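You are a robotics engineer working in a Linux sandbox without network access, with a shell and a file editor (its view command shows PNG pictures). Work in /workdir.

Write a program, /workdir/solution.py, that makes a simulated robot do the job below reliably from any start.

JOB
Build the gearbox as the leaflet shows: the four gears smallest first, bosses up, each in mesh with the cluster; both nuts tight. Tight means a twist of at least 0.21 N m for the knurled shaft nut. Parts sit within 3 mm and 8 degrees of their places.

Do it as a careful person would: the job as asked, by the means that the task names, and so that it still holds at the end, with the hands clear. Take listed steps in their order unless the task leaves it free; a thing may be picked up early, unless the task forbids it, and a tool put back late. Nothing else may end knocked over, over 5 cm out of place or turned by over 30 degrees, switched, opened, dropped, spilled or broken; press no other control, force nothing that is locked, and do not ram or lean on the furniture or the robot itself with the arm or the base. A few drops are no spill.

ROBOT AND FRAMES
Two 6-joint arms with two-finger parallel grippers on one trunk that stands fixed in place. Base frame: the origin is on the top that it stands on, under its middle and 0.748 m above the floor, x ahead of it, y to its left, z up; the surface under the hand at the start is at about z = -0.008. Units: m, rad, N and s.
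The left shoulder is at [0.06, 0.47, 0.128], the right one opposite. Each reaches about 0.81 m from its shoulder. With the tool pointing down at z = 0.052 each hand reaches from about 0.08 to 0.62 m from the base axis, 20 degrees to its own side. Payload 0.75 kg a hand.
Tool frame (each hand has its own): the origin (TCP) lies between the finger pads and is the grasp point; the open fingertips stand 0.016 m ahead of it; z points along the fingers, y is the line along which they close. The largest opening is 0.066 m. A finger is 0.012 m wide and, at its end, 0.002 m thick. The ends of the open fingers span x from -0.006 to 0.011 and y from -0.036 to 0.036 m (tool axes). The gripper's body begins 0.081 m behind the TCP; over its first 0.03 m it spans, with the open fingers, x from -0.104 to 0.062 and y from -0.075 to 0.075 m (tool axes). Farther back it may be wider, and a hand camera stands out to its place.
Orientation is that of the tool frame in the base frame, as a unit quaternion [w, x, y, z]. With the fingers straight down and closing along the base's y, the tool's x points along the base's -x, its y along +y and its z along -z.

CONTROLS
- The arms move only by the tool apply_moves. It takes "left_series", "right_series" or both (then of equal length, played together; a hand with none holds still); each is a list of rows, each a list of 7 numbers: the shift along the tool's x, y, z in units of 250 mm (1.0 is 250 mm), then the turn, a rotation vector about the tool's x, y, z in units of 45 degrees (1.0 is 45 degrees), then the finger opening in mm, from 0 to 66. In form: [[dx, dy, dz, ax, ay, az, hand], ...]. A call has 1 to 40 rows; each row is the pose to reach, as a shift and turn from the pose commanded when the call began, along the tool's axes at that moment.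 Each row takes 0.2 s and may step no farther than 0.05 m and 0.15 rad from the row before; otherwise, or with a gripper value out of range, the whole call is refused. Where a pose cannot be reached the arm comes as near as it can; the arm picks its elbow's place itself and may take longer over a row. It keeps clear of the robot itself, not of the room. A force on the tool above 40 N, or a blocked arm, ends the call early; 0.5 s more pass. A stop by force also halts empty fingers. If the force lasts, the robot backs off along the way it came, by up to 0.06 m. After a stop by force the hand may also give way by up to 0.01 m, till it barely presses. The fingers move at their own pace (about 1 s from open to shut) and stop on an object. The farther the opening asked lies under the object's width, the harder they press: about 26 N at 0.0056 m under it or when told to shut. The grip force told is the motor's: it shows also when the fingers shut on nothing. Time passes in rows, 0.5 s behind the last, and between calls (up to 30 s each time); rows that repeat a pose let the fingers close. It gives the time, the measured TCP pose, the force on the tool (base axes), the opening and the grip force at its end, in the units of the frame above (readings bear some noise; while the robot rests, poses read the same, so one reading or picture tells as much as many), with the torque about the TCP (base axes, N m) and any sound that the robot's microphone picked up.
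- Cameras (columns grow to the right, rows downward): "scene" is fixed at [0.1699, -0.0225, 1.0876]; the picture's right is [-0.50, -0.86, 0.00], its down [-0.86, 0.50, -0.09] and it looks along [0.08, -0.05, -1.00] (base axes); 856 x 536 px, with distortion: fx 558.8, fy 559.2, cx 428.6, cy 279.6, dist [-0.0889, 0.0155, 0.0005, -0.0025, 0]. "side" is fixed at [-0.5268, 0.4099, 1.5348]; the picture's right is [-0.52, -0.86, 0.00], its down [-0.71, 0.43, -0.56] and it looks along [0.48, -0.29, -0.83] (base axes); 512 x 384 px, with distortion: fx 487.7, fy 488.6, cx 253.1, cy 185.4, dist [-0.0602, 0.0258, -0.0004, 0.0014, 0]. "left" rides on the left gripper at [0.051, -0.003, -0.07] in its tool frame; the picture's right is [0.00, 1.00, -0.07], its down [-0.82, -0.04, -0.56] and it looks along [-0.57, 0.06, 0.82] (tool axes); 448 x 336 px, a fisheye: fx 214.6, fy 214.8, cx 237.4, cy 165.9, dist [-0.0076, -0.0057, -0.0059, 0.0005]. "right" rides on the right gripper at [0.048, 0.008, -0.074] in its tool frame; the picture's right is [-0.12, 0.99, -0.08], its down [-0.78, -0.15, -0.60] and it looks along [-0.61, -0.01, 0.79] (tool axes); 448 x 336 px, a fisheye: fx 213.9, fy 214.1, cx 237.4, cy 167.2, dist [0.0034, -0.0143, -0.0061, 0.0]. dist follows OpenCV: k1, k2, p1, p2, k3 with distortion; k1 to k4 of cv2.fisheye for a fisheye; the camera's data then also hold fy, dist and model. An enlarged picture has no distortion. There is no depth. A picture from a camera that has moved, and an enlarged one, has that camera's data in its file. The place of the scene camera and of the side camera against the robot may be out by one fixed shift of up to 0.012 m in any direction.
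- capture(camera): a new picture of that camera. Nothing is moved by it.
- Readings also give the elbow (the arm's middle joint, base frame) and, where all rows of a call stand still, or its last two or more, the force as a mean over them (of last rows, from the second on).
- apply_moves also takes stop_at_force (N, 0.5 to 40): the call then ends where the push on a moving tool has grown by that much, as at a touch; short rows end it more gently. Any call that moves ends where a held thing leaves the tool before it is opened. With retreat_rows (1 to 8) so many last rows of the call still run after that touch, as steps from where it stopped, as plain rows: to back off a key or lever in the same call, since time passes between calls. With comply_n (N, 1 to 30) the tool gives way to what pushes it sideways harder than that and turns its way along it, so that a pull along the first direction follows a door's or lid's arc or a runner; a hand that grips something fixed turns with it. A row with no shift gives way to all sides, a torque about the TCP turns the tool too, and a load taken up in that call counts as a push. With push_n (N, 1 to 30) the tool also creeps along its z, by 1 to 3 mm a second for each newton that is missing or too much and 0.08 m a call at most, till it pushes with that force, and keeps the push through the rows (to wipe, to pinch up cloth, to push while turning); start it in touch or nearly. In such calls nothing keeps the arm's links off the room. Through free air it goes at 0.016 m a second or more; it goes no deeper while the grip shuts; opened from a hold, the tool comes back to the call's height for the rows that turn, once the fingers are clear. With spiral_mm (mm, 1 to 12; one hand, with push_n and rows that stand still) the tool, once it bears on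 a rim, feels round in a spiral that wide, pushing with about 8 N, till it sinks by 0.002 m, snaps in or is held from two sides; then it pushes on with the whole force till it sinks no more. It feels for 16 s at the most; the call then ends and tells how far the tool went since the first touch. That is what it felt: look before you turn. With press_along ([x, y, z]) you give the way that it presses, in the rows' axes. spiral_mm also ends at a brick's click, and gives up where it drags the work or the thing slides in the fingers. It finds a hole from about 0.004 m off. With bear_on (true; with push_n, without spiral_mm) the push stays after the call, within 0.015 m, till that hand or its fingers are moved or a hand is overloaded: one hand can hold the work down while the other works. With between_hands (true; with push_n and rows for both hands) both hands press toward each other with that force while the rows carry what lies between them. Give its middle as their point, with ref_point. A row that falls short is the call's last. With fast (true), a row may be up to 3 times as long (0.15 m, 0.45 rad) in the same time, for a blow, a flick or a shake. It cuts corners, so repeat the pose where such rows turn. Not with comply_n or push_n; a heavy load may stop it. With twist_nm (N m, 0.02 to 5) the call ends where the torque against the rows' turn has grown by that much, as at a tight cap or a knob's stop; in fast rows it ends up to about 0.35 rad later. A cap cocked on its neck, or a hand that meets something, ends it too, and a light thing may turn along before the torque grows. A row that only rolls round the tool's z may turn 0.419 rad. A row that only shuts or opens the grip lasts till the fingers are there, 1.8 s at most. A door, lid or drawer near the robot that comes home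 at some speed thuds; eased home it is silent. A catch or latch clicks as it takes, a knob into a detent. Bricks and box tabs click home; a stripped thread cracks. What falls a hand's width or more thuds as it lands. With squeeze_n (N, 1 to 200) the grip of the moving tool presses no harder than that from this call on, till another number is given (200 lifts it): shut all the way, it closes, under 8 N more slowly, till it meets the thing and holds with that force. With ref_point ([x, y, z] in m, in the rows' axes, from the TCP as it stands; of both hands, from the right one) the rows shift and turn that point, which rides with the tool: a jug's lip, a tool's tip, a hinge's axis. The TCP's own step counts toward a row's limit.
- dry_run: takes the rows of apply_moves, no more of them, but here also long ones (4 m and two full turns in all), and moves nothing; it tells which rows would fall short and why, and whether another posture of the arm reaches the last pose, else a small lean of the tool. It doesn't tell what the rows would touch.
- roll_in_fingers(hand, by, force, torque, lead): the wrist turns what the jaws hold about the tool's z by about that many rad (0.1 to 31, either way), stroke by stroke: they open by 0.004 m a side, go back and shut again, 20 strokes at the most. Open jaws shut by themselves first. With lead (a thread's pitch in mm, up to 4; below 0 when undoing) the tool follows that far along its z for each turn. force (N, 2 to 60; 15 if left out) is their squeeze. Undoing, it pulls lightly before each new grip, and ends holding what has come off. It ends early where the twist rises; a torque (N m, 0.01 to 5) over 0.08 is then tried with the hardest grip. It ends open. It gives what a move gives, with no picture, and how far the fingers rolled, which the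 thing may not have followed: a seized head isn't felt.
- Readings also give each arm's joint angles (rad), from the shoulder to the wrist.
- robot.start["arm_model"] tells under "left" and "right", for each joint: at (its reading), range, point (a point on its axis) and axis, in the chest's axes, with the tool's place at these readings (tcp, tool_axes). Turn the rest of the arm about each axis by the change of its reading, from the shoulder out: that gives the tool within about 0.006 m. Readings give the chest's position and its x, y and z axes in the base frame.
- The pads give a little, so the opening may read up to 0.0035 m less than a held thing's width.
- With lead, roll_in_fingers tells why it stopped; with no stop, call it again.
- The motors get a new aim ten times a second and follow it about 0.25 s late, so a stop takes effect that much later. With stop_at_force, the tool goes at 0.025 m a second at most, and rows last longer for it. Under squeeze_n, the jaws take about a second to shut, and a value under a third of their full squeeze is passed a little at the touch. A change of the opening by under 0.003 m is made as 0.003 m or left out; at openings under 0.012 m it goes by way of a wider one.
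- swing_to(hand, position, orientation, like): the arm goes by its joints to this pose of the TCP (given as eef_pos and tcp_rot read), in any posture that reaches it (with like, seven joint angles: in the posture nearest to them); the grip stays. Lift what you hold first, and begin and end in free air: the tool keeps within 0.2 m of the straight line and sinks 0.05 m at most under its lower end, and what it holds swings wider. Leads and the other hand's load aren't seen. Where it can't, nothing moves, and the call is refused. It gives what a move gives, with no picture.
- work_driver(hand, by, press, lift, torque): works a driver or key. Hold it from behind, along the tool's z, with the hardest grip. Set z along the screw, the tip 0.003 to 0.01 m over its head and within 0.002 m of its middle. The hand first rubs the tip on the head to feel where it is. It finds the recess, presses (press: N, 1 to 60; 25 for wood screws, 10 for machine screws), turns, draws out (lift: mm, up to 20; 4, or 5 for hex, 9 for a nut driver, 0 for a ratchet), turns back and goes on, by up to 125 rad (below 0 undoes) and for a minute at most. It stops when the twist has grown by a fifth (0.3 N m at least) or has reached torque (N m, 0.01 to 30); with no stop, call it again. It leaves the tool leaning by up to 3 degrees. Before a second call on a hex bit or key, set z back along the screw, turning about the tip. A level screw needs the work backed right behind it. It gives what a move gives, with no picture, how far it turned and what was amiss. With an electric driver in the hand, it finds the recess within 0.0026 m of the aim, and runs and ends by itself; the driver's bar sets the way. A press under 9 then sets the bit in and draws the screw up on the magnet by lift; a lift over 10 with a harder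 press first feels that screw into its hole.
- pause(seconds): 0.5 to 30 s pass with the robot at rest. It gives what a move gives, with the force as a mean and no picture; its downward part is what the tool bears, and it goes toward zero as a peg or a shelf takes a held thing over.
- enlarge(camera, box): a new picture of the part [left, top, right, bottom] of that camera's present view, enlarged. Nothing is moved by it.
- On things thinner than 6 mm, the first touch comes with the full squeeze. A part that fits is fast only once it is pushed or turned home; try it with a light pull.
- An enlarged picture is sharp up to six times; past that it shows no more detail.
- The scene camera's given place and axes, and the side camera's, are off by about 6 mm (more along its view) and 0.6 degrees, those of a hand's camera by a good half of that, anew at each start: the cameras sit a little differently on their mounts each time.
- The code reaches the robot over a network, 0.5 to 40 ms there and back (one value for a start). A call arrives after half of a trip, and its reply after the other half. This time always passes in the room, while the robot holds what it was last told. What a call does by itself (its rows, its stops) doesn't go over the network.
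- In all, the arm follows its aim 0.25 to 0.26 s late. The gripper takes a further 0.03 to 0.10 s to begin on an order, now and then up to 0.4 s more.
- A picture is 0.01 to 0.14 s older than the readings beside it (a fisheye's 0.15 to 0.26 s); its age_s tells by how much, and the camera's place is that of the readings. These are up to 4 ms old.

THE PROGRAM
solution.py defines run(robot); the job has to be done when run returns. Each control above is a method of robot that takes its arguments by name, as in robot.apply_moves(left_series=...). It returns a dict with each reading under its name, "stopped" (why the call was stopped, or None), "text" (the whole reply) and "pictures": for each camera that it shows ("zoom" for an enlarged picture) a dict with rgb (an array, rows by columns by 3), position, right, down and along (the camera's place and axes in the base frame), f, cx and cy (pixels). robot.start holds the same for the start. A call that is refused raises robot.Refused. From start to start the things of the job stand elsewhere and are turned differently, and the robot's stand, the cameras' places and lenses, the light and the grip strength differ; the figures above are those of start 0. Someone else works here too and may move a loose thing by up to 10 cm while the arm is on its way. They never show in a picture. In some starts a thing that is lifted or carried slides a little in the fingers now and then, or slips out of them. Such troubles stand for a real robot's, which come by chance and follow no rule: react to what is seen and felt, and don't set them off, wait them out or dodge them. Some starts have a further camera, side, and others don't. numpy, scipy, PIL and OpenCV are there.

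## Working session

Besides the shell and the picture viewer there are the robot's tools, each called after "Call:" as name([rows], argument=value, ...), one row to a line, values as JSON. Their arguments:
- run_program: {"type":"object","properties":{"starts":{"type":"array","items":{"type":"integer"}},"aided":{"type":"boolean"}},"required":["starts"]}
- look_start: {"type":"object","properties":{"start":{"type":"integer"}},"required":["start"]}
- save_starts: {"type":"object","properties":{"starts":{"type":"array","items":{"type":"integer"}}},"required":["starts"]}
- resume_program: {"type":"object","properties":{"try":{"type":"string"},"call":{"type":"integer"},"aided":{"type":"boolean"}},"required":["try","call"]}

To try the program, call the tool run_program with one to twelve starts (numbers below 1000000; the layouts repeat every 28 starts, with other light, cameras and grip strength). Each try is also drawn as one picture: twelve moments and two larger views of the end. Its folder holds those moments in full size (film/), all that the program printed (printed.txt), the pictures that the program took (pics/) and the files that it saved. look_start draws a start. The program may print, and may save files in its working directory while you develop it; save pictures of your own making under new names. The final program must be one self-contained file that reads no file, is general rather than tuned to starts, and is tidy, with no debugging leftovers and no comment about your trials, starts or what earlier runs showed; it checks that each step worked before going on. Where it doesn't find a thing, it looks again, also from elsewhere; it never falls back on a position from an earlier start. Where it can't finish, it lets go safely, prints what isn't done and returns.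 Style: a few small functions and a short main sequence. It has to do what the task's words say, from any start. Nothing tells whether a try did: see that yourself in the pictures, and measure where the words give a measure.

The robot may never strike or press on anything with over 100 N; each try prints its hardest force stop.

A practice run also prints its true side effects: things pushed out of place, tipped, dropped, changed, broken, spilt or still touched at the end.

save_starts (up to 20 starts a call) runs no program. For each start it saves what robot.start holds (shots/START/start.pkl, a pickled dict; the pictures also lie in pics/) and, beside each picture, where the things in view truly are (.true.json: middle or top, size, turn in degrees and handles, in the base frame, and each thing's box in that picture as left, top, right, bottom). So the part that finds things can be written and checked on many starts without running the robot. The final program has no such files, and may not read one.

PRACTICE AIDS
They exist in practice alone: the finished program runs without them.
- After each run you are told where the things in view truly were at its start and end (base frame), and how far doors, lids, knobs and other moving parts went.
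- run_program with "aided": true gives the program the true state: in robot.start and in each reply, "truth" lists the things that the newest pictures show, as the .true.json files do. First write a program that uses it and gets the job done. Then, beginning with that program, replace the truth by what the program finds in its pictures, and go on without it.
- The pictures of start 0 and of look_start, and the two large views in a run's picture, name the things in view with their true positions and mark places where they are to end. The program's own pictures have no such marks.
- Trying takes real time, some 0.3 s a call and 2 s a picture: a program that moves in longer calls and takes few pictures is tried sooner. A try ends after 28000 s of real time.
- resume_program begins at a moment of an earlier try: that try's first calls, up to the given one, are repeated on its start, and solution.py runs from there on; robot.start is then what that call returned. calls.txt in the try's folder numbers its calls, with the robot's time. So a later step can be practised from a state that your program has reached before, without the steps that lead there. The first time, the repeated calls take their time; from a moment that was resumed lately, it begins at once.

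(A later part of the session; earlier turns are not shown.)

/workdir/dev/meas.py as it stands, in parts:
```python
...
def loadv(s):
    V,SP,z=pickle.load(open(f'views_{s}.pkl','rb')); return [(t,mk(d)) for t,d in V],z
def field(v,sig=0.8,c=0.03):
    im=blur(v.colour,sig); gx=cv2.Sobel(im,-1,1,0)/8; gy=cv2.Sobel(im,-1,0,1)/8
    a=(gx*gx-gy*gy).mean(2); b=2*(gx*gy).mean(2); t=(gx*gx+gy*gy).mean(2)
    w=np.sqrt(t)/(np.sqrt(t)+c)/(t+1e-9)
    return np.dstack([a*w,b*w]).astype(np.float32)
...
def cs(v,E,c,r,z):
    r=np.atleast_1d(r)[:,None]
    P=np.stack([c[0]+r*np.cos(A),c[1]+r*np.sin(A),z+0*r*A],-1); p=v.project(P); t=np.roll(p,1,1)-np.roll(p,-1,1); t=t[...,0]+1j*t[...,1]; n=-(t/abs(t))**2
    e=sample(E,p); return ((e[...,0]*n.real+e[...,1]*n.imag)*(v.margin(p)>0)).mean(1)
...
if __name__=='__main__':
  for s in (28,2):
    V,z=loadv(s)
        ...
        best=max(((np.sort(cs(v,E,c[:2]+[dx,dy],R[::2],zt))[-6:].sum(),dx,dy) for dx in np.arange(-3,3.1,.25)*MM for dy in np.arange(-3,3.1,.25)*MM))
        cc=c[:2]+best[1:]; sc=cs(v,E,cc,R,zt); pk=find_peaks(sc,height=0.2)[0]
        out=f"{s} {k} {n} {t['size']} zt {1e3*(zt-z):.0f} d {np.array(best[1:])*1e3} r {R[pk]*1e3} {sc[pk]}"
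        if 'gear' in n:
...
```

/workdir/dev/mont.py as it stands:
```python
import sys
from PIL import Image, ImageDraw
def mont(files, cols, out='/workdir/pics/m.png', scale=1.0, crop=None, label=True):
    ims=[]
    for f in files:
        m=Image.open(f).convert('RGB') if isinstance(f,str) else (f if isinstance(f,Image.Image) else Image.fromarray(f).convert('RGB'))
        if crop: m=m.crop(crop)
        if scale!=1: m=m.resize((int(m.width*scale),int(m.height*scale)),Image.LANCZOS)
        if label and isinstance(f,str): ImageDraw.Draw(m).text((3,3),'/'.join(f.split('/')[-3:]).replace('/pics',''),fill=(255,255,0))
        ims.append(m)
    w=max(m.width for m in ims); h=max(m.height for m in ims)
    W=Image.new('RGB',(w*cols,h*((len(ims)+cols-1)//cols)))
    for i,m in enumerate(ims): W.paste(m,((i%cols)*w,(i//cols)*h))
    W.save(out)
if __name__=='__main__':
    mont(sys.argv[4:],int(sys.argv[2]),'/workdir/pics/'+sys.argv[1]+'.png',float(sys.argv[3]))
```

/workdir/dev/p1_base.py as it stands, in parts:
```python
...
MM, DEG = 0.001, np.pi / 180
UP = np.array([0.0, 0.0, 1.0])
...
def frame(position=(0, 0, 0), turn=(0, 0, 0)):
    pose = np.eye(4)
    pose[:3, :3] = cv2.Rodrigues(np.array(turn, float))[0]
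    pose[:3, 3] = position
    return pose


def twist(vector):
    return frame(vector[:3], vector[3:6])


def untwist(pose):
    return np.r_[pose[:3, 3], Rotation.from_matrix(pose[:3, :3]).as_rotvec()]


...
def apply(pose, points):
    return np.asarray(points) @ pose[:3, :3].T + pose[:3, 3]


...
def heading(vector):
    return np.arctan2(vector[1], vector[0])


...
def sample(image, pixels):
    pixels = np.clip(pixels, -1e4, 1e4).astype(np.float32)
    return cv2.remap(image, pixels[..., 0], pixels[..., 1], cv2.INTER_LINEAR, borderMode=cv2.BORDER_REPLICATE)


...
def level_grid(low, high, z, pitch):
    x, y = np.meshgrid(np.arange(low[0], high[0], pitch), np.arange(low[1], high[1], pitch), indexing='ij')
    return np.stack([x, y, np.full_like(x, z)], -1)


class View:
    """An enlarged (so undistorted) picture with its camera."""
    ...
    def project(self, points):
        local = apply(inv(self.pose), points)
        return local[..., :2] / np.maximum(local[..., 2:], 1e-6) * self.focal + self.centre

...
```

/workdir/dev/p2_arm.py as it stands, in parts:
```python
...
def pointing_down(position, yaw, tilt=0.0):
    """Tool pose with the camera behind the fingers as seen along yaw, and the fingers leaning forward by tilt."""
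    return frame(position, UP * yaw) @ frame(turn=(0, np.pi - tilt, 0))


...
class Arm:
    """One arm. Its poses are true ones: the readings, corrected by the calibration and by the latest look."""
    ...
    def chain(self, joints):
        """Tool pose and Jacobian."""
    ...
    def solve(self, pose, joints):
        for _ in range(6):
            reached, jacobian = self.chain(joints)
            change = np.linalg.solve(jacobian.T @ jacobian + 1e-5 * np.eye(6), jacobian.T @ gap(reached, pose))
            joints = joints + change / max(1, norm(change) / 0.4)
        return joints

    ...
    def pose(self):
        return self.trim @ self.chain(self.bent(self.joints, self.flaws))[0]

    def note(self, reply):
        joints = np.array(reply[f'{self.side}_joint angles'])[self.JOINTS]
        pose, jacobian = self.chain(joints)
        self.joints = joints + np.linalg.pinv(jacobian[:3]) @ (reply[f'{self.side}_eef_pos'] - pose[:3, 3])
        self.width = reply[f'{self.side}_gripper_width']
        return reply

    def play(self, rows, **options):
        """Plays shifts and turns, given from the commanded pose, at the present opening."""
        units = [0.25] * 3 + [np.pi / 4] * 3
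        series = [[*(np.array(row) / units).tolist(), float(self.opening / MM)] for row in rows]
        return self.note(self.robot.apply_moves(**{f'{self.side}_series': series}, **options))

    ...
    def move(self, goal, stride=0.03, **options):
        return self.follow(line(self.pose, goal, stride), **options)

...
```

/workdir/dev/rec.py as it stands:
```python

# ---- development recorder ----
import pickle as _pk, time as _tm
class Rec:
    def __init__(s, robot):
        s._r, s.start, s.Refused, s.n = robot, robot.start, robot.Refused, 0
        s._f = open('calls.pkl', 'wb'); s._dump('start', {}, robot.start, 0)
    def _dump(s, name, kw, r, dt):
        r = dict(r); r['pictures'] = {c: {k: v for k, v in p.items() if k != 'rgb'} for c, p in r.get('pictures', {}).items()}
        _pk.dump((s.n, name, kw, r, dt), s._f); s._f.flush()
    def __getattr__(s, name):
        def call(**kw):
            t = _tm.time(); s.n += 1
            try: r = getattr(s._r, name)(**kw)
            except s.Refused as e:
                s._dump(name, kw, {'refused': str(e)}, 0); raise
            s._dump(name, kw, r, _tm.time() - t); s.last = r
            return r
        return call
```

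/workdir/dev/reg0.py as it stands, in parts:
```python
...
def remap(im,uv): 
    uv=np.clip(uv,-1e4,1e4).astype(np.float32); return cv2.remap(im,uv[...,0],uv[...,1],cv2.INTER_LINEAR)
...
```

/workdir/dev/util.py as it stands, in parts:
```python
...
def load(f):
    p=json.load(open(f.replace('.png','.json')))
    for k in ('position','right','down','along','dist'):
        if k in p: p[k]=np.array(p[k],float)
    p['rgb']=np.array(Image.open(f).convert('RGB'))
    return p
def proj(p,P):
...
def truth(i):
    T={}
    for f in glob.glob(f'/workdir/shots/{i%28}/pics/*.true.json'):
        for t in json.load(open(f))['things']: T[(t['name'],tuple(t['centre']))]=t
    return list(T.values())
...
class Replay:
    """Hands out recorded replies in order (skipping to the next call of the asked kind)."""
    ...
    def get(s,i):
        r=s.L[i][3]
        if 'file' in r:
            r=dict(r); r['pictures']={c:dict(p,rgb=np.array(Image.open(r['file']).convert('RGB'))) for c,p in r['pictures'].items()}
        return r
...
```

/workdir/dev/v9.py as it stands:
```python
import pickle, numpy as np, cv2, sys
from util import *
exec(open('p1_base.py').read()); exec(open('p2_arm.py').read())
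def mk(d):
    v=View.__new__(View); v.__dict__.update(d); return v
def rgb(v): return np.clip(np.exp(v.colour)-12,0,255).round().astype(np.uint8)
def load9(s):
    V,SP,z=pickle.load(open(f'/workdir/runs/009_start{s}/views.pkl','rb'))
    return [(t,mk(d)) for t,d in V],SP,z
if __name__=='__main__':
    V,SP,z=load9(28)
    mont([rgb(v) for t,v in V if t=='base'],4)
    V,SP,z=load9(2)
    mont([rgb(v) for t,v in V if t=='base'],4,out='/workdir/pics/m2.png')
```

```bash
cd /workdir/dev && sed -i 's/  for s in (28,2):/  for s in (2,):/; s/            cc=c\[:2\]+best\[1:\]; sc/            b0=max(((np.sort(cs(v,E,c[:2]+[dx,dy],R[::3],zt))[-5:].sum(),dx,dy) for dx in np.arange(-12,12.1,.6)*MM for dy in np.arange(-12,12.1,.6)*MM)); best=max(((np.sort(cs(v,E,c[:2]+[dx,dy],R[::2],zt))[-6:].sum(),dx,dy) for dx in b0[1]+np.arange(-.6,.7,.15)*MM for dy in b0[2]+np.arange(-.6,.7,.15)*MM))\n            cc=c[:2]+best[1:]; sc/; /best=max(((np.sort(cs(v,E,c\[:2\]+\[dx,dy\],R\[::2\],zt))\[-6:\].sum(),dx,dy) for dx in np.arange(-3,3.1/d' meas.py && sed -i "s/{t\['size'\]} zt/{t['centre']} {t['size']} zt/" meas.py && python meas.py; python - <<'E'
from util import *
for i in range(28):
    T={t['name']:t for t in truth(i)}
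    print(i,[(T[n]['size'][0],T[n]['size'][2]) if n in T else None for n in ('smallest gear','small gear','large gear','largest gear','stepped gear cluster','bearing bridge','spacer collar','black shim')])
E
```

```text
0 [(0.077, 0.018), (0.085, 0.018), (0.093, 0.018), (0.099, 0.018), (0.087, 0.085), (0.095, 0.012), (0.027, 0.014), (0.036, 0.003)]
1 [(0.072, 0.017), (0.08, 0.017), (0.087, 0.017), (0.093, 0.017), (0.082, 0.08), (0.09, 0.011), (0.025, 0.013), (0.034, 0.003)]
2 [(0.072, 0.017), (0.08, 0.017), (0.087, 0.017), (0.093, 0.017), (0.082, 0.08), (0.09, 0.011), (0.025, 0.013), (0.034, 0.003)]
3 [(0.072, 0.017), (0.08, 0.017), (0.087, 0.017), (0.093, 0.017), (0.082, 0.08), (0.09, 0.011), (0.025, 0.013), (0.034, 0.003)]
4 [(0.074, 0.017), (0.082, 0.017), (0.09, 0.017), (0.095, 0.017), (0.085, 0.082), (0.092, 0.012), (0.026, 0.013), (0.035, 0.003)]
5 [(0.073, 0.017), (0.081, 0.017), (0.088, 0.017), (0.094, 0.017), (0.083, 0.081), (0.091, 0.011), (0.026, 0.013), (0.034, 0.003)]
6 [(0.076, 0.018), (0.084, 0.018), (0.091, 0.018), (0.097, 0.018), (0.086, 0.084), (0.094, 0.012), (0.026, 0.014), (0.035, 0.003)]
7 [(0.074, 0.017), (0.081, 0.017), (0.089, 0.017), (0.095, 0.017), (0.084, 0.082), (0.091, 0.011), (0.026, 0.013), (0.034, 0.003)]
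8 [(0.075, 0.017), (0.083, 0.017), (0.09, 0.017), (0.096, 0.017), (0.085, 0.083), (0.093, 0.012), (0.026, 0.013), (0.035, 0.003)]
9 [(0.073, 0.017), (0.081, 0.017), (0.088, 0.017), (0.094, 0.017), (0.083, 0.081), (0.091, 0.011), (0.026, 0.013), (0.034, 0.003)]
10 [(0.072, 0.017), (0.08, 0.017), (0.088, 0.017), (0.093, 0.017), (0.083, 0.08), (0.09, 0.011), (0.025, 0.013), (0.034, 0.003)]
11 [(0.074, 0.017), (0.081, 0.017), (0.089, 0.017), (0.095, 0.017), (0.084, 0.082), (0.092, 0.011), (0.026, 0.013), (0.034, 0.003)]
12 [(0.074, 0.017), (0.081, 0.017), (0.089, 0.017), (0.095, 0.017), (0.084, 0.082), (0.092, 0.011), (0.026, 0.013), (0.034, 0.003)]
13 [(0.076, 0.018), (0.083, 0.018), (0.091, 0.018), (0.097, 0.018), (0.086, 0.084), (0.094, 0.012), (0.026, 0.014), (0.035, 0.003)]
14 [(0.077, 0.018), (0.085, 0.018), (0.093, 0.018), (0.099, 0.018), (0.087, 0.085), (0.095, 0.012), (0.027, 0.014), (0.036, 0.003)]
15 [(0.073, 0.017), (0.08, 0.017), (0.088, 0.017), (0.094, 0.017), (0.083, 0.081), (0.091, 0.011), (0.025, 0.013), (0.034, 0.003)]
16 [(0.073, 0.017), (0.081, 0.017), (0.088, 0.017), (0.094, 0.017), (0.083, 0.081), (0.091, 0.011), (0.026, 0.013), (0.034, 0.003)]
17 [(0.073, 0.017), (0.08, 0.017), (0.088, 0.017), (0.094, 0.017), (0.083, 0.081), (0.09, 0.011), (0.025, 0.013), (0.034, 0.003)]
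18 [(0.072, 0.017), (0.079, 0.017), (0.086, 0.017), (0.092, 0.017), (0.082, 0.08), (0.089, 0.011), (0.025, 0.013), (0.033, 0.003)]
19 [(0.073, 0.017), (0.08, 0.017), (0.088, 0.017), (0.094, 0.017), (0.083, 0.081), (0.09, 0.011), (0.025, 0.013), (0.034, 0.003)]
20 [(0.074, 0.017), (0.082, 0.017), (0.09, 0.017), (0.096, 0.017), (0.085, 0.083), (0.092, 0.012), (0.026, 0.013), (0.035, 0.003)]
21 [(0.074, 0.017), (0.082, 0.017), (0.089, 0.017), (0.095, 0.017), (0.084, 0.082), (0.092, 0.011), (0.026, 0.013), (0.034, 0.003)]
22 [(0.075, 0.017), (0.083, 0.017), (0.091, 0.017), (0.097, 0.017), (0.086, 0.084), (0.094, 0.012), (0.026, 0.014), (0.035, 0.003)]
23 [(0.076, 0.018), (0.084, 0.018), (0.092, 0.018), (0.098, 0.018), (0.087, 0.084), (0.094, 0.012), (0.027, 0.014), (0.035, 0.003)]
24 [(0.074, 0.017), (0.082, 0.017), (0.089, 0.017), (0.095, 0.017), (0.084, 0.082), (0.092, 0.011), (0.026, 0.013), (0.034, 0.003)]
25 [(0.072, 0.017), (0.079, 0.017), (0.087, 0.017), (0.092, 0.017), (0.082, 0.08), (0.089, 0.011), (0.025, 0.013), (0.033, 0.003)]
26 [(0.074, 0.017), (0.081, 0.017), (0.089, 0.017), (0.095, 0.017), (0.084, 0.082), (0.091, 0.011), (0.026, 0.013), (0.034, 0.003)]
27 [(0.073, 0.017), (0.081, 0.017), (0.089, 0.017), (0.094, 0.017), (0.083, 0.081), (0.091, 0.011), (0.026, 0.013), (0.034, 0.003)]Traceback (most recent call last):
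  File "/workdir/dev/meas.py", line 29, in <module>
    cc=c[:2]+best[1:]; sc=cs(v,E,cc,R,zt); pk=find_peaks(sc,height=0.2)[0]
             ^^^^
NameError: name 'best' is not defined
```

```bash
cd /workdir/dev && python - <<'E'
s=open('meas.py').read()
s=s.replace("        cc=c[:2]+best[1:]","""        b0=max(((np.sort(cs(v,E,c[:2]+[dx,dy],R[::3],zt))[-5:].sum(),dx,dy) for dx in np.arange(-12,12.1,.6)*MM for dy in np.arange(-12,12.1,.6)*MM))
        best=max(((np.sort(cs(v,E,c[:2]+[dx,dy],R[::2],zt))[-6:].sum(),dx,dy) for dx in b0[1]+np.arange(-.6,.7,.15)*MM for dy in b0[2]+np.arange(-.6,.7,.15)*MM))
        cc=c[:2]+best[1:]""")
open('meas.py','w').write(s)
E
python meas.py
```

```text
2 1 bronze washer [0.244, 0.324, 0.026] [0.026, 0.026, 0.003] zt 36 d [-6.45  3.  ] r [ 4.2  5.8 12. ] [0.63 0.21 0.22]
2 3 spacer collar [0.409, 0.049, -0.003] [0.025, 0.025, 0.013] zt 13 d [-5.7   1.35] r [ 9.3 12.5] [0.43 0.28]
2 5 black shim [0.247, 0.279, 0.026] [0.034, 0.034, 0.003] zt 36 d [-6.75  0.6 ] r [ 8.   8.8  9.6 16.5] [0.57 0.27 0.38 0.32]
2 7 stepped gear cluster [0.107, 0.175, 0.031] [0.082, 0.082, 0.08] zt 80 d [-5.7   0.45] r [5.5 7.6] [0.82 0.36] teeth [ 0.71  7.   40.   55.  ]
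2 8 stepped gear cluster [0.107, 0.175, 0.031] [0.082, 0.082, 0.08] zt 80 d [-5.4   2.55] r [5.4 7.6] [0.85 0.65] teeth [ 0.72  7.25 39.5  55.  ]
2 10 small gear [0.465, 0.273, -0.001] [0.08, 0.08, 0.017] zt 16 d [-6.9  1.8] r [ 6.8  9.4 12.2 15.7 17.2] [0.25 0.67 0.39 0.43 0.38] teeth [ 0.48  7.75 36.75 41.  ]
2 11 small gear [0.465, 0.273, -0.001] [0.08, 0.08, 0.017] zt 16 d [-6.9  2.1] r [ 9.3 12.3 15.8 17.8] [0.75 0.48 0.48 0.48] teeth [ 0.4   7.25 37.   41.  ]
2 13 smallest gear [0.108, -0.188, -0.001] [0.072, 0.072, 0.017] zt 16 d [-6.45  1.65] r [ 9.4 12.3 15.7 17.7] [0.82 0.6  0.61 0.32] teeth [ 0.79  7.75 32.75 37.  ]
2 14 smallest gear [0.108, -0.188, -0.001] [0.072, 0.072, 0.017] zt 16 d [-6.   2.4] r [ 9.4 12.3 15.8 17.3] [0.85 0.59 0.58 0.55] teeth [ 0.77  7.25 33.   37.  ]
2 16 large gear [0.397, -0.202, -0.001] [0.087, 0.087, 0.017] zt 16 d [-6.3  2.4] r [ 6.4  9.2 12.1 15.6 17.3] [0.26 0.75 0.45 0.48 0.46] teeth [ 0.58  8.   39.75 45.  ]
2 17 large gear [0.397, -0.202, -0.001] [0.087, 0.087, 0.017] zt 16 d [-6.45  2.4 ] r [ 9.3 12.1 15.6 17.5] [0.76 0.46 0.47 0.56] teeth [ 0.48  7.5  40.   45.  ]
2 19 largest gear [0.402, -0.309, -0.001] [0.093, 0.093, 0.017] zt 16 d [-5.7   1.95] r [ 6.9  9.3 12.1 15.6 17.2 18.4] [0.22 0.75 0.5  0.53 0.52 0.21] teeth [ 0.55  7.75 42.75 48.  ]
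2 20 largest gear [0.402, -0.309, -0.001] [0.093, 0.093, 0.017] zt 16 d [-5.85  2.25] r [ 9.3 12.1 15.6 17.5] [0.77 0.54 0.54 0.53] teeth [ 0.42  7.5  42.75 48.  ]
{'name': 'bearing bridge', 'centre': [0.417, -0.08, -0.004], 'size': [0.09, 0.03, 0.011], 'yaw': -78.0, 'tilt': 0, 'foot_top_z': [-0.009, 0.002]}
2 24 knurled shaft nut [0.454, -0.412, -0.003] [0.026, 0.026, 0.013] zt 13 d [-6.15  2.4 ] r [ 4.9 12.4] [0.7 0.2]
2 26 knurled shaft nut [0.304, -0.293, -0.003] [0.026, 0.026, 0.013] zt 13 d [-5.7   2.25] r [4.9] [0.72]
```

```bash
cd /workdir/dev && cat > meas2.py <<'E'
from meas import *
from scipy.signal import find_peaks
for s,c0 in ((28,(0.27,-0.11)),(2,(0.28,-0.02))):
    V,z=loadv(s); W=[v for t,v in V if t=='base'][1::2]; Es=[field(v,c=0.1) for v in W]
    # stud tops by circle score over all views
    def sc(x,r): return sum(cs(v,E,x[:2],r,x[2])[0] for v,E in zip(W,Es))/len(W)
    from scipy.signal import fftconvolve
    best=[]
    for h in np.arange(115,145,1.):
        g=level_grid(np.array(c0)-.07,np.array(c0)+.07,z+h*MM,.5*MM); S=0
        for v in W:
            o=mk(dict(colour=sample(v.colour,v.project(g)))); E=field(o,c=0.1); E=E[...,0]+1j*E[...,1]
            k=np.arange(-12,13); K=k[None]+1j*k[:,None]+1e-9; ker=np.exp(-(abs(K)-8.3)**2/2)*(K/abs(K))**2; ker/=abs(ker).sum()
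            S=S+fftconvolve(E,ker.conj(),'same').real/4
        for _ in range(2):
            i=np.unravel_index(S.argmax(),S.shape); best.append((S[i],*g[i])); S[max(0,i[0]-40):i[0]+40,max(0,i[1]-40):i[1]+40]=0
    best.sort(reverse=True); a=np.array(best[0][1:]); b=np.array([x for x in best if norm(np.array(x[1:3])-a[:2])>.03][0][1:])
    T=[]
    for p in sorted((a,b),key=lambda p:p[1]):
        r=minimize(lambda x:-sc(x[:3]*MM,x[3]*MM),np.r_[p*1e3,4.2],method='Nelder-Mead',options=dict(initial_simplex=np.r_[p*1e3,4.2]+np.r_[np.zeros((1,4)),np.eye(4)*.4]))
        print(s,r.x-[0,0,z*1e3,0],r.fun); T.append(r.x[:3]*MM)
    d=T[1]-T[0]; print('spacing',norm(d[:2])*1e3)
    base=frame([*(T[0]+T[1])[:2]/2,z],UP*(heading(d)-np.pi/2)); pickle.dump(base,open(f'base_{s}.pkl','wb'))
    if s==28:
        ims=[]
        for h in (8,20):
            g=apply(base,level_grid((-.08,-.14),(.08,.14),h*MM,.3*MM))
            o=[np.clip(np.exp(sample(v.colour,v.project(g)))-12,0,255) for v in W[:2]]
            for im in (o[0],(o[0]+o[1])/2):
                im=im.astype(np.uint8).copy()
                for x in range(-80,80,10):
                    for y in range(-140,140,10): cv2.circle(im,(int((y+140)/.3),int((x+80)/.3)),2 if x%50==0 and y%50==0 else 1,(0,0,255),-1)
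                ims.append(im)
        mont(ims,2)
E
python meas2.py
```

```text
28 [ 301.16 -145.58  133.45    4.22] -0.2886739688542698
28 [297.47 -85.8  134.73   3.91] -0.4262135443493706
spacing 59.88517665068523
2 [273.05 -42.64 127.27   3.69] -0.33684384631667624
2 [270.12  13.35 127.18   3.48] -0.3690248057101717
spacing 56.07031602446573
```

View /workdir/pics/m.png

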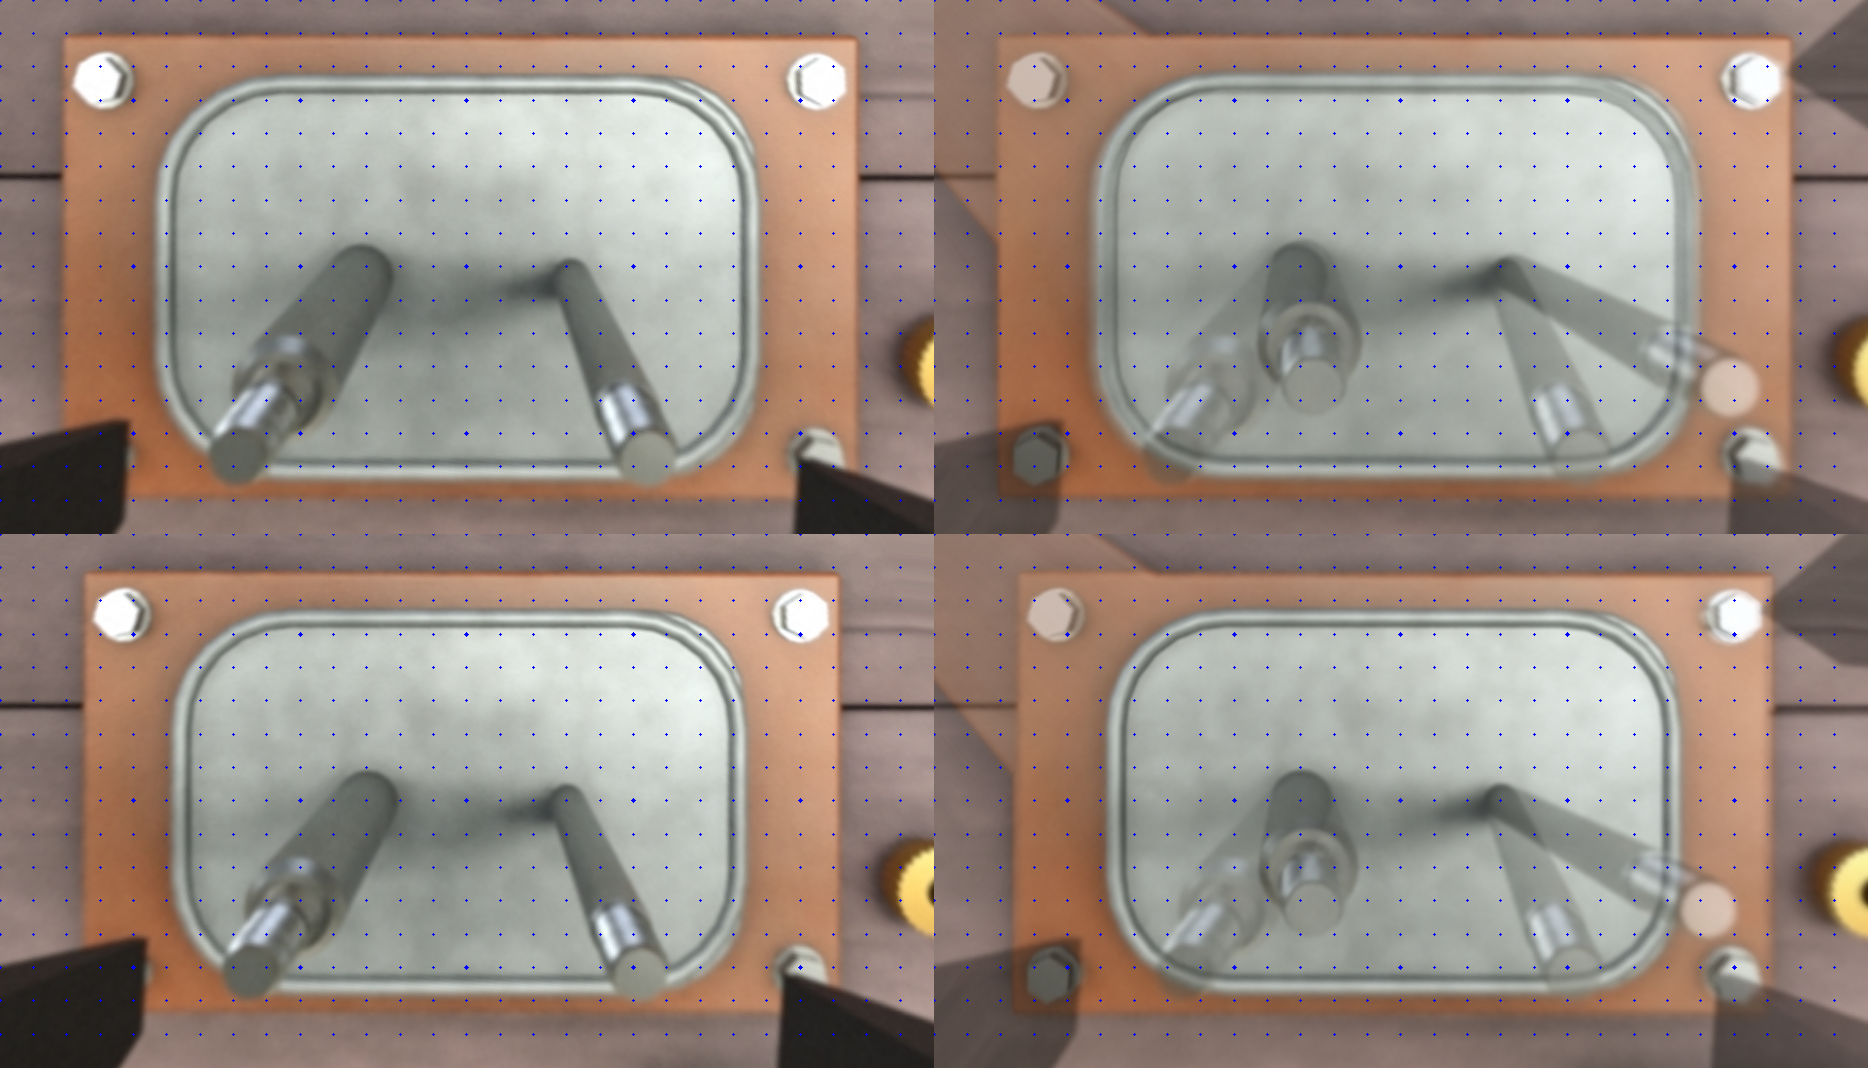

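```bash
cd /workdir/dev && cat > meas3.py <<'E'
from meas import *
ims=[]
def side(v,p,s,z0,z1,w,res=.125):
    d=p-v.pose[:3,3]; d[2]=0; d/=norm(d); e=np.cross(d,UP)
    Z,Y=np.meshgrid(np.arange(z1,z0,-res),np.arange(-w,w,res),indexing='ij')
    g=p+(Z[...,None]*UP+Y[...,None]*e)*MM*s
    im=np.clip(np.exp(cv2.remap(v.colour,*np.moveaxis(v.project(g).astype(np.float32),-1,0).copy(),cv2.INTER_CUBIC))-12,0,255); im=(255*(im/255)**.7).astype(np.uint8)
    for zz in range(z0,z1,5):
        for y in range(-w,w,5): cv2.circle(im,(int((y+w)/res),int((z1-zz)/res)),1,(255,0,0),-1)
        if zz%10==0: cv2.putText(im,str(zz),(0,int((z1-zz)/res)),0,.4,(0,0,255))
    return im
for s,k in ((28,.99),(2,.933)):
    V,z=loadv(s); W=[v for t,v in V if t=='base'][1::2]; base=pickle.load(open(f'base_{s}.pkl','rb'))
    for y,vi in ((-30,2),(30,2),(30,3)): ims.append(side(W[vi],apply(base,np.array([0,y*k*MM,0])),k,70,150,15))
V,z=loadv(28); t,v=V[6]
im=np.hstack(ims+[side(v,np.r_[np.array(t['centre'][:2])+[2e-3,.75e-3],z],.99,10,90,25)])
mont([im],1)
E
python meas3.py
```

```text
(no output)
```

View /workdir/pics/m.png

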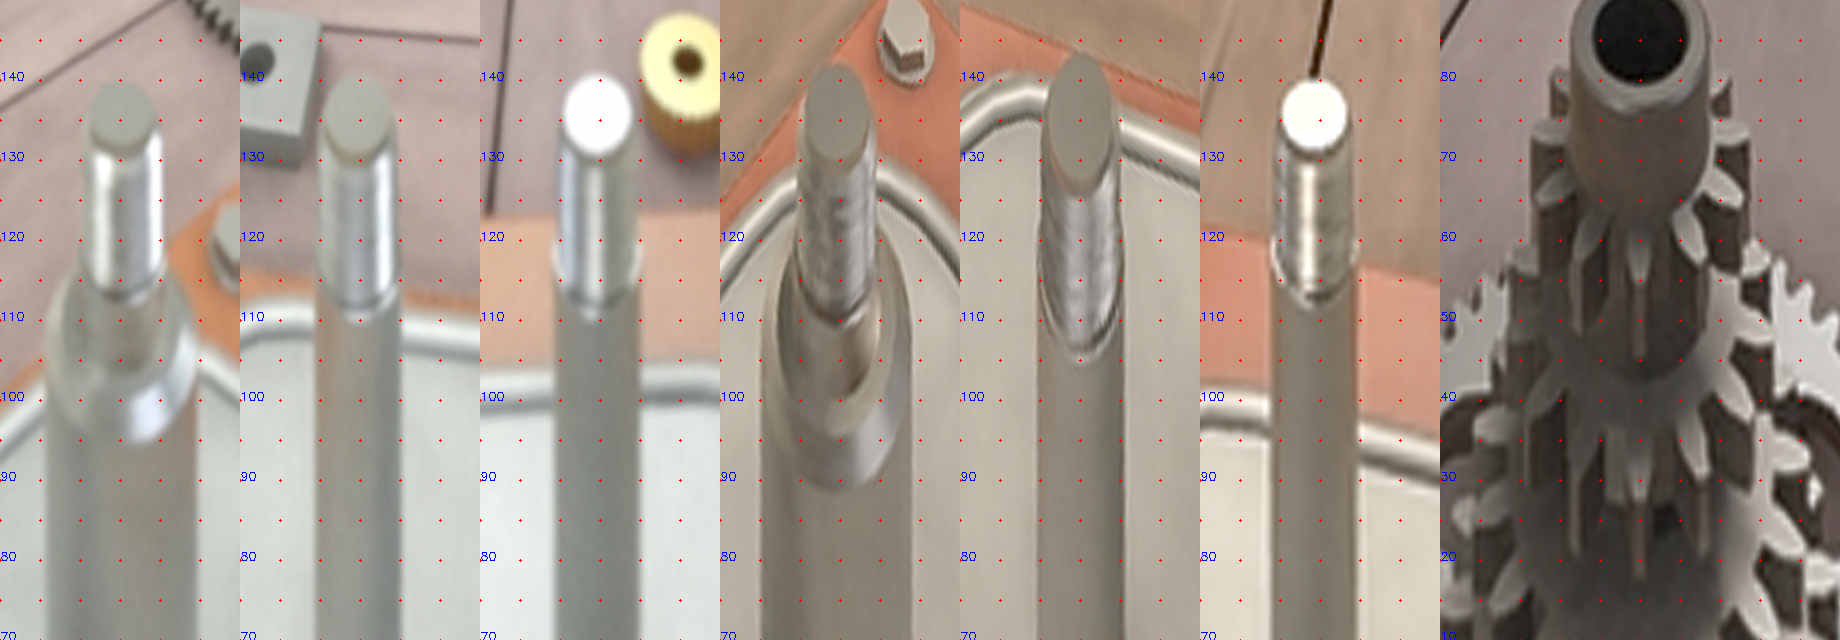

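```bash
cd /workdir/dev
python - <<'E'
from v9 import *
np.set_printoptions(precision=4, suppress=True, linewidth=200)
R=Replay('/workdir/runs/009_start28')
for s in ('left','right'):
    a=Arm(R,s,None); print(a.limits.T); print(apply(inv(a.zero_tool),a.points)[3:], a.axes[5]@a.zero_tool[:3,:3], a.length)
print({k:v for k,v in R.start['pictures']['left'].items() if k!='rgb'})
ims=[]
for i in (3,7,12,17):
    f=f'/workdir/shots/{i}/pics/000_side.png'
    import os
    for c in ('side','scene'):
        f=f'/workdir/shots/{i}/pics/000_{c}.png'
        if not os.path.exists(f): continue
        p=load(f); st=pickle.load(open(f'/workdir/shots/{i}/start.pkl','rb'))
        u=proj(p,np.array(st['left_eef_pos'])+[0,0,.08]).astype(int); h=55 if c=='side' else 110
        ims.append(cv2.resize(np.array(Image.open(f).convert('RGB').crop((u[0]-h,u[1]-h,u[0]+h,u[1]+h))),(400,400),interpolation=cv2.INTER_CUBIC))
mont(ims,4)
E
```

```text
[[-3.0543 -1.8151  0.0349 -3.0543 -1.8326 -3.0543]
 [ 3.0543  1.2217  3.1067  3.0543  2.1991  3.0543]]
[[ 0.0616  0.076  -0.1794]
 [-0.0002  0.     -0.1997]
 [-0.0001  0.0001 -0.095 ]] [-0.0008  0.     -1.    ] 0.6059382831889402
[[-3.0543 -1.8151  0.0349 -3.0543 -1.8326 -3.0543]
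 [ 3.0543  1.2217  3.1067  3.0543  2.1991  3.0543]]
[[ 0.0608 -0.0763 -0.1776]
 [-0.      0.     -0.1997]
 [ 0.     -0.     -0.095 ]] [ 0.0008 -0.      1.    ] 0.605868191811645
{'position': array([0.2759, 0.1459, 0.3314]), 'right': array([-0.0682,  0.9974, -0.0249]), 'down': array([0.8472, 0.0711, 0.5266]), 'along': array([ 0.5269,  0.0148, -0.8498]), 'f': 202.1, 'cx': 219.3, 'cy': 171.6, 'fy': 202.3, 'dist': array([ 0.0118, -0.0059, -0.0072, -0.0007]), 'model': 'fisheye', 'age_s': 0.209}
```

View /workdir/pics/m.png

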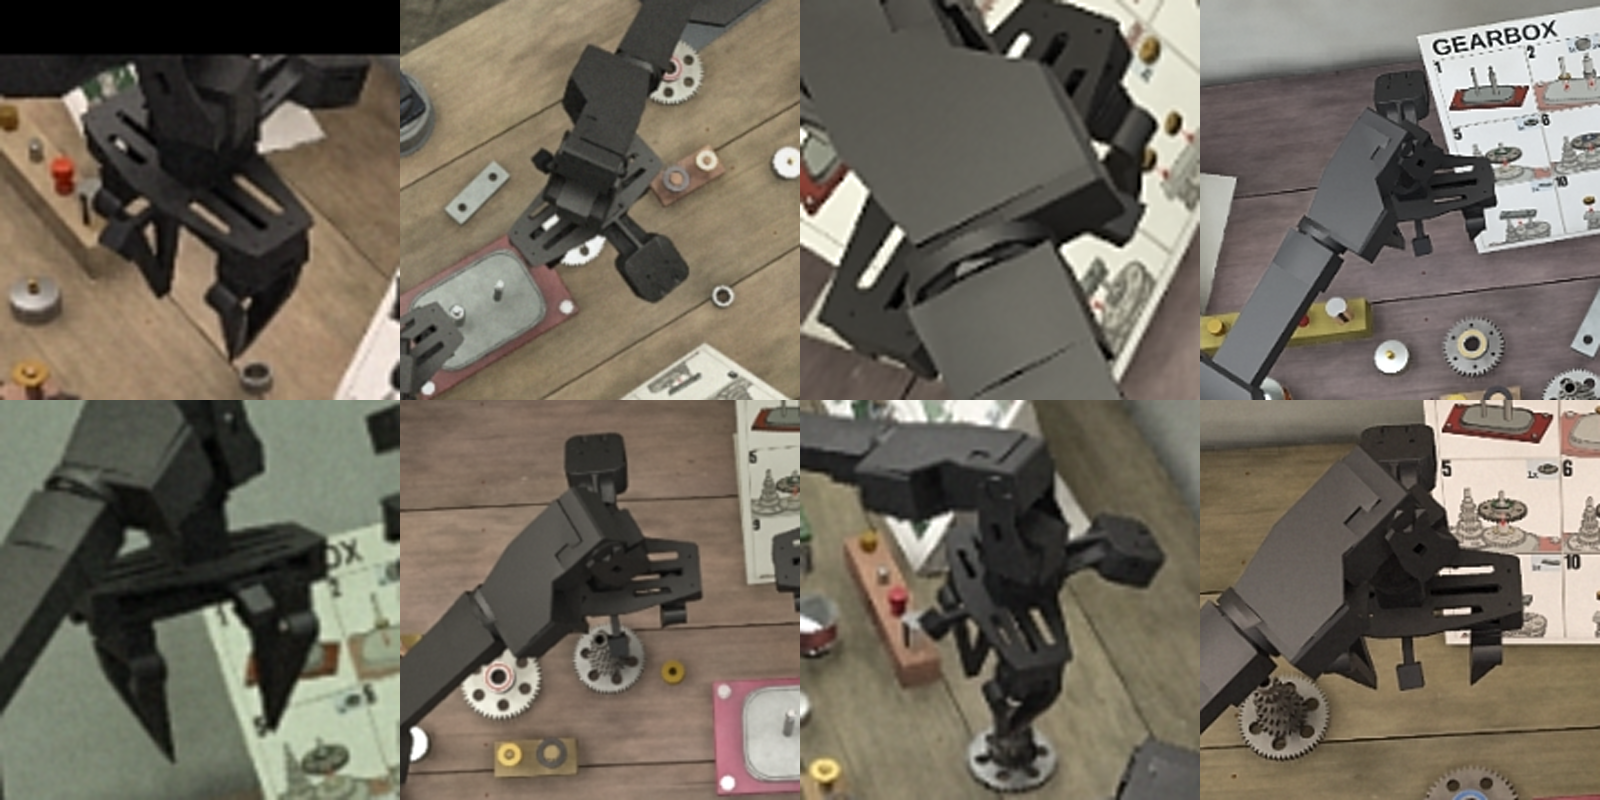

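```bash
cd /workdir/dev && python - <<'E'
from v9 import *
R=Replay('/workdir/runs/009_start2'); a=Arm(R,'right',None)
i=[i for i,c in enumerate(R.L) if c[1]=='enlarge' and c[2]['camera']=='right'][0]
v=View(R.get(i)['pictures']['zoom']); v.pose=a.bracket@twist(np.array([0.52,3.04,-1.37,-0.42,5.37,1.19])*1e-3)
ims=[]
for y in (-33,33):
    Z,X=np.meshgrid(np.arange(-70,20,.2),np.arange(-40,60,.2),indexing='ij')
    im=np.clip(np.exp(sample(v.colour,v.project(np.stack([X,0*X+y,Z],-1)*MM)))-12,0,255); im=(255*(im/255)**.45).astype(np.uint8)
    for z in range(-70,20,10):
        for x in range(-40,60,10): cv2.circle(im,(int((x+40)*5),int((z+70)*5)),3 if x==0 and z==0 else 1,(255,0,0),-1)
    ims.append(im)
mont(ims,2)
E
```

```text
(no output)
```

View /workdir/pics/m.png

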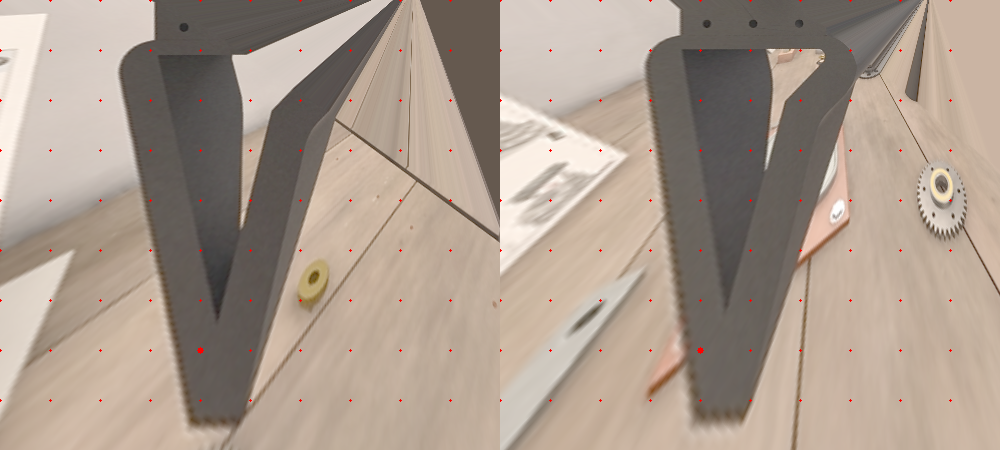

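```bash
cd /workdir/dev && cat > t11.py <<'E'
from v9 import *
np.set_printoptions(precision=1, suppress=True, linewidth=200, formatter={'float':lambda x:f'{x:6.1f}'})
R=Replay('/workdir/runs/009_start28'); side='right'; a=Arm(R,side,None)
q=a.joints-a.SAG; C=a.chain(q)[0]; n=0
for c in R.L:
    if c[1]=='apply_moves' and f'{side}_series' in c[2]:
        rows=c[2][f'{side}_series']; row=np.array(rows[-1][:6])*([.25]*3+[np.pi/4]*3)
        j0=a.joints; a.note(c[3]); C=C@twist(row); q0=q; q=a.solve(C,a.joints)
        n+=1
        if 14<n<52: print(len(rows),'cmd',(q-q0)*1e3 if len(rows)<3 else '', 'got',(a.joints-j0)*1e3 if len(rows)<3 else '','lag',(q-a.joints)*1e3)
E
python t11.py
```

```text
2 cmd [   0.0   -0.0    0.0    0.0   -0.0    0.0] got [   2.0    1.2   -2.2   -4.0    2.4    3.0] lag [   2.0   -3.7  -12.6    1.7    0.4    0.0]
34 cmd  got  lag [   0.9    4.5  -15.6    0.3    6.7   -0.7]
20 cmd  got  lag [   3.8    5.1    2.6    4.3   -8.5   -0.8]
1 cmd [   0.5   13.2    4.9   -4.9  -11.1    9.1] got [   2.3   19.4    3.6   -4.8  -15.5    6.0] lag [   2.0   -1.1    3.9    4.2   -4.1    2.3]
1 cmd [  -4.7  -15.9    1.3   -0.2    9.6    1.2] got [   0.9   -0.9    2.6   -0.7    4.0    3.0] lag [  -3.6  -16.1    2.7    4.7    1.5    0.5]
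1 cmd [  -2.9  -13.6   -3.1    1.4    0.6   -4.7] got [  -0.4   -3.6   -0.1   -1.2    2.7    5.0] lag [  -6.1  -26.0   -0.3    7.4   -0.6   -9.2]
1 cmd [  -2.5   -4.4   -2.8    3.6   -4.9   -9.1] got [  -2.7   -3.7   -0.1    3.9    0.4   -5.0] lag [  -5.9  -26.6   -3.0    7.1   -6.0  -13.3]
1 cmd [   0.7    4.9   -2.6   -5.2   -2.7   -1.8] got [  -7.2   -1.4    0.1    1.9   -0.4  -17.0] lag [   2.0  -20.4   -5.7    0.1   -8.3    1.9]
1 cmd [  12.8    8.4   -3.0   -3.9   -2.3   20.1] got [  16.5    0.5   -0.0   -8.7   -5.3   22.0] lag [  -1.7  -12.4   -8.7    4.8   -5.2   -0.0]
1 cmd [ -15.0    7.2   -1.1    9.7    7.7  -11.9] got [ -12.3    0.6   -0.6    9.8    3.3  -10.0] lag [  -4.4   -5.8   -9.2    4.7   -0.8   -1.9]
13 cmd  got  lag [  -0.3   -0.2    4.0    4.5  -11.4   -2.5]
1 cmd [   9.7    0.1    0.8    9.3   -5.7   -0.3] got [   6.8    4.3    2.1    4.9  -10.6    2.0] lag [   2.5   -4.4    2.6    8.9   -6.5   -4.8]
1 cmd [  -6.8  -10.6   -3.0   -0.9    9.9   -2.2] got [  -0.8    0.2    1.3    2.6    6.1   -2.0] lag [  -3.5  -15.1   -1.7    5.4   -2.7   -5.0]
1 cmd [  -2.1  -11.2   -6.2   -4.5   -3.1   -0.2] got [  -2.3    0.3   -0.1   -2.1   -2.2   -2.0] lag [  -3.3  -26.7   -7.9    3.0   -3.6   -3.1]
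1 cmd [   0.8  -12.0   -2.5   -0.9    1.9    4.6] got [  -0.9   -3.4   -0.1   -2.4   -0.4    7.0] lag [  -1.6  -35.3  -10.2    4.6   -1.3   -5.6]
1 cmd [   3.1   -2.1   -2.3    4.0    1.4   -9.7] got [   0.7   -0.5   -1.3    0.3    0.0   -5.0] lag [   0.8  -36.8  -11.2    8.3    0.0  -10.3]
5 cmd  got  lag [   2.4  -27.7    5.8   -6.8  -15.1   12.7]
1 cmd [   1.8   22.1    5.0  -21.8   -8.7   30.0] got [   1.3   -0.6   13.8  -33.4  -24.2   48.0] lag [   2.9   -5.0   -3.0    4.8    0.4   -5.3]
1 cmd [   0.5   16.9  -20.6   16.5   20.5  -23.0] got [   4.1    9.8   -8.5    1.5   21.3   -4.0] lag [  -0.7    2.2  -15.2   19.8   -0.4  -24.2]
1 cmd [  -9.0   -1.0   -0.2   11.1  -10.7  -15.0] got [  -9.3    1.5   -2.8   29.9   -0.3  -45.0] lag [  -0.3   -0.4  -12.6    1.0  -10.9    5.7]
18 cmd  got  lag [  -3.4   -5.8    3.8    6.1   -8.1   -1.9]
1 cmd [   3.5  -17.6   11.4    3.3   -3.7   -1.9] got [   0.2    1.1   11.9    3.1   -6.7   -0.0] lag [  -0.0  -24.5    3.3    6.3   -5.1   -3.8]
1 cmd [   3.1  -19.5   -1.2    0.2    7.4   -1.9] got [   1.6   -3.4    4.1    1.8   -0.2    0.0] lag [   1.5  -40.6   -2.0    4.7    2.5   -5.7]
1 cmd [  -0.8   -4.7  -11.4   -3.9    3.2   -1.9] got [   0.1   -2.9   -0.1   -1.9    2.9   -4.0] lag [   0.5  -42.4  -13.3    2.8    2.7   -3.6]
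1 cmd [  -1.2   -1.8   -4.5    1.0    0.2    5.2] got [  -0.5   -4.7   -2.7   -0.2    1.2   -0.0] lag [  -0.2  -39.4  -15.1    4.0    1.8    1.5]
1 cmd [   0.1    7.4   -1.8    1.5   -2.3    2.1] got [   0.5    0.6   -3.6    4.2   -0.7    0.0] lag [  -0.6  -32.7  -13.3    1.2    0.1    3.6]
1 cmd [  -1.2    5.8    4.5   -7.1   -0.7    2.1] got [   0.2   -0.5   -0.3   -4.9   -3.0    7.0] lag [  -2.0  -26.4   -8.5   -1.0    2.4   -1.3]
1 cmd [  -1.7    7.0    5.3    3.2    3.1   -9.9] got [  -0.6    0.1   -0.1   -0.3    1.9   -5.0] lag [  -3.1  -19.5   -3.0    2.4    3.6   -6.2]
1 cmd [  -0.2    6.9    4.0    3.0    0.8    0.2] got [  -0.7    0.9    3.2   -0.3    2.7   -2.0] lag [  -2.7  -13.5   -2.2    5.8    1.7   -4.0]
4 cmd  got  lag [  -2.5  -37.5    7.5    7.7  -14.5   -6.4]
1 cmd [   4.2    5.6    9.7   -6.1  -12.5    9.1] got [  -0.0   -4.3   14.7   -4.0  -22.6    5.0] lag [   1.7  -27.6    2.5    5.6   -4.4   -2.3]
1 cmd [   1.9   16.3  -12.3    3.9   15.2   -2.4] got [   0.6    0.3    0.5    3.6    5.2    2.0] lag [   2.9  -11.6  -10.3    5.8    5.7   -6.7]
23 cmd  got  lag [   1.8   -7.2   10.3    1.7  -14.9   -7.8]
1 cmd [  -4.6   -7.0    9.1  -14.1  -16.5   -0.1] got [  -0.5    1.2   16.0   -7.3  -24.1   -7.0] lag [  -2.2  -15.3    3.4   -5.0   -7.4   -0.9]
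1 cmd [  -3.2  -10.1  -17.1   -1.8   12.7   11.8] got [  -1.9    0.2   -3.8   -5.0    5.0    5.0] lag [  -3.5  -25.7   -9.9   -1.8    0.3    5.9]
1 cmd [   1.6  -10.5   -4.7    7.9    2.6    1.8] got [  -2.7   -0.1   -4.1    3.7    2.3    5.0] lag [   0.8  -36.1  -10.5    2.4    0.5    2.7]
1 cmd [   4.3   -5.3    2.6   -1.3    0.3   -8.0] got [  -0.0   -6.7    0.4    4.0    0.1   -7.0] lag [   5.2  -34.7   -8.3   -3.0    0.6    1.7]
```

```bash
cd /workdir/dev && cat > exp4.py <<'E'

def run(robot):
    np.set_printoptions(suppress=True, linewidth=200, formatter={'float':lambda x:f'{x:5.1f}'})
    robot = Rec(robot); f = open('log.txt', 'w')
    def P(*a): print(*a, file=f, flush=True)
    class B: z = 0
    L, A = [Arm(robot, side, B) for side in ('left', 'right')]
    A.move(pointing_down([0.27, -0.12, 0.2], 1.0))
    def T(name, rows, **kw):
        p, j = A.pose, A.joints
        r = A.play(np.array(rows) * 1e-3, **kw) if rows is not None else A.note(robot.pause(seconds=1))
        P(f'{name:8}', untwist(inv(p) @ A.pose) * 1e3, (A.joints - j) * 1e3, r['clock'])
    Z = [0] * 6
    for _ in range(2): T('pause', None)
    for _ in range(6): T('zero1', [Z])
    for _ in range(2): T('pause', None)
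    for _ in range(6): T('zero4', [Z] * 4)
    for _ in range(8): T('y.5', [[0, .5, 0, 0, 0, 0]])
    for _ in range(8): T('y-.5x3', [[0, -.5, 0, 0, 0, 0]] * 3)
    for _ in range(8): T('y.5 stop', [[0, .5, 0, 0, 0, 0]], stop_at_force=30)
    for _ in range(4): T('zerostop', [Z], stop_at_force=30)
    for k in range(8): T('y+-5', [[0, 5 * (-1) ** k, 0, 0, 0, 0]] * 2)
    for k in range(2): T('push', [Z] * 2, push_n=3)
    P(robot.last['text'])
E
cat p1_base.py p2_arm.py exp4.py rec.py > ../solution.py
```

```text
(no output)
```

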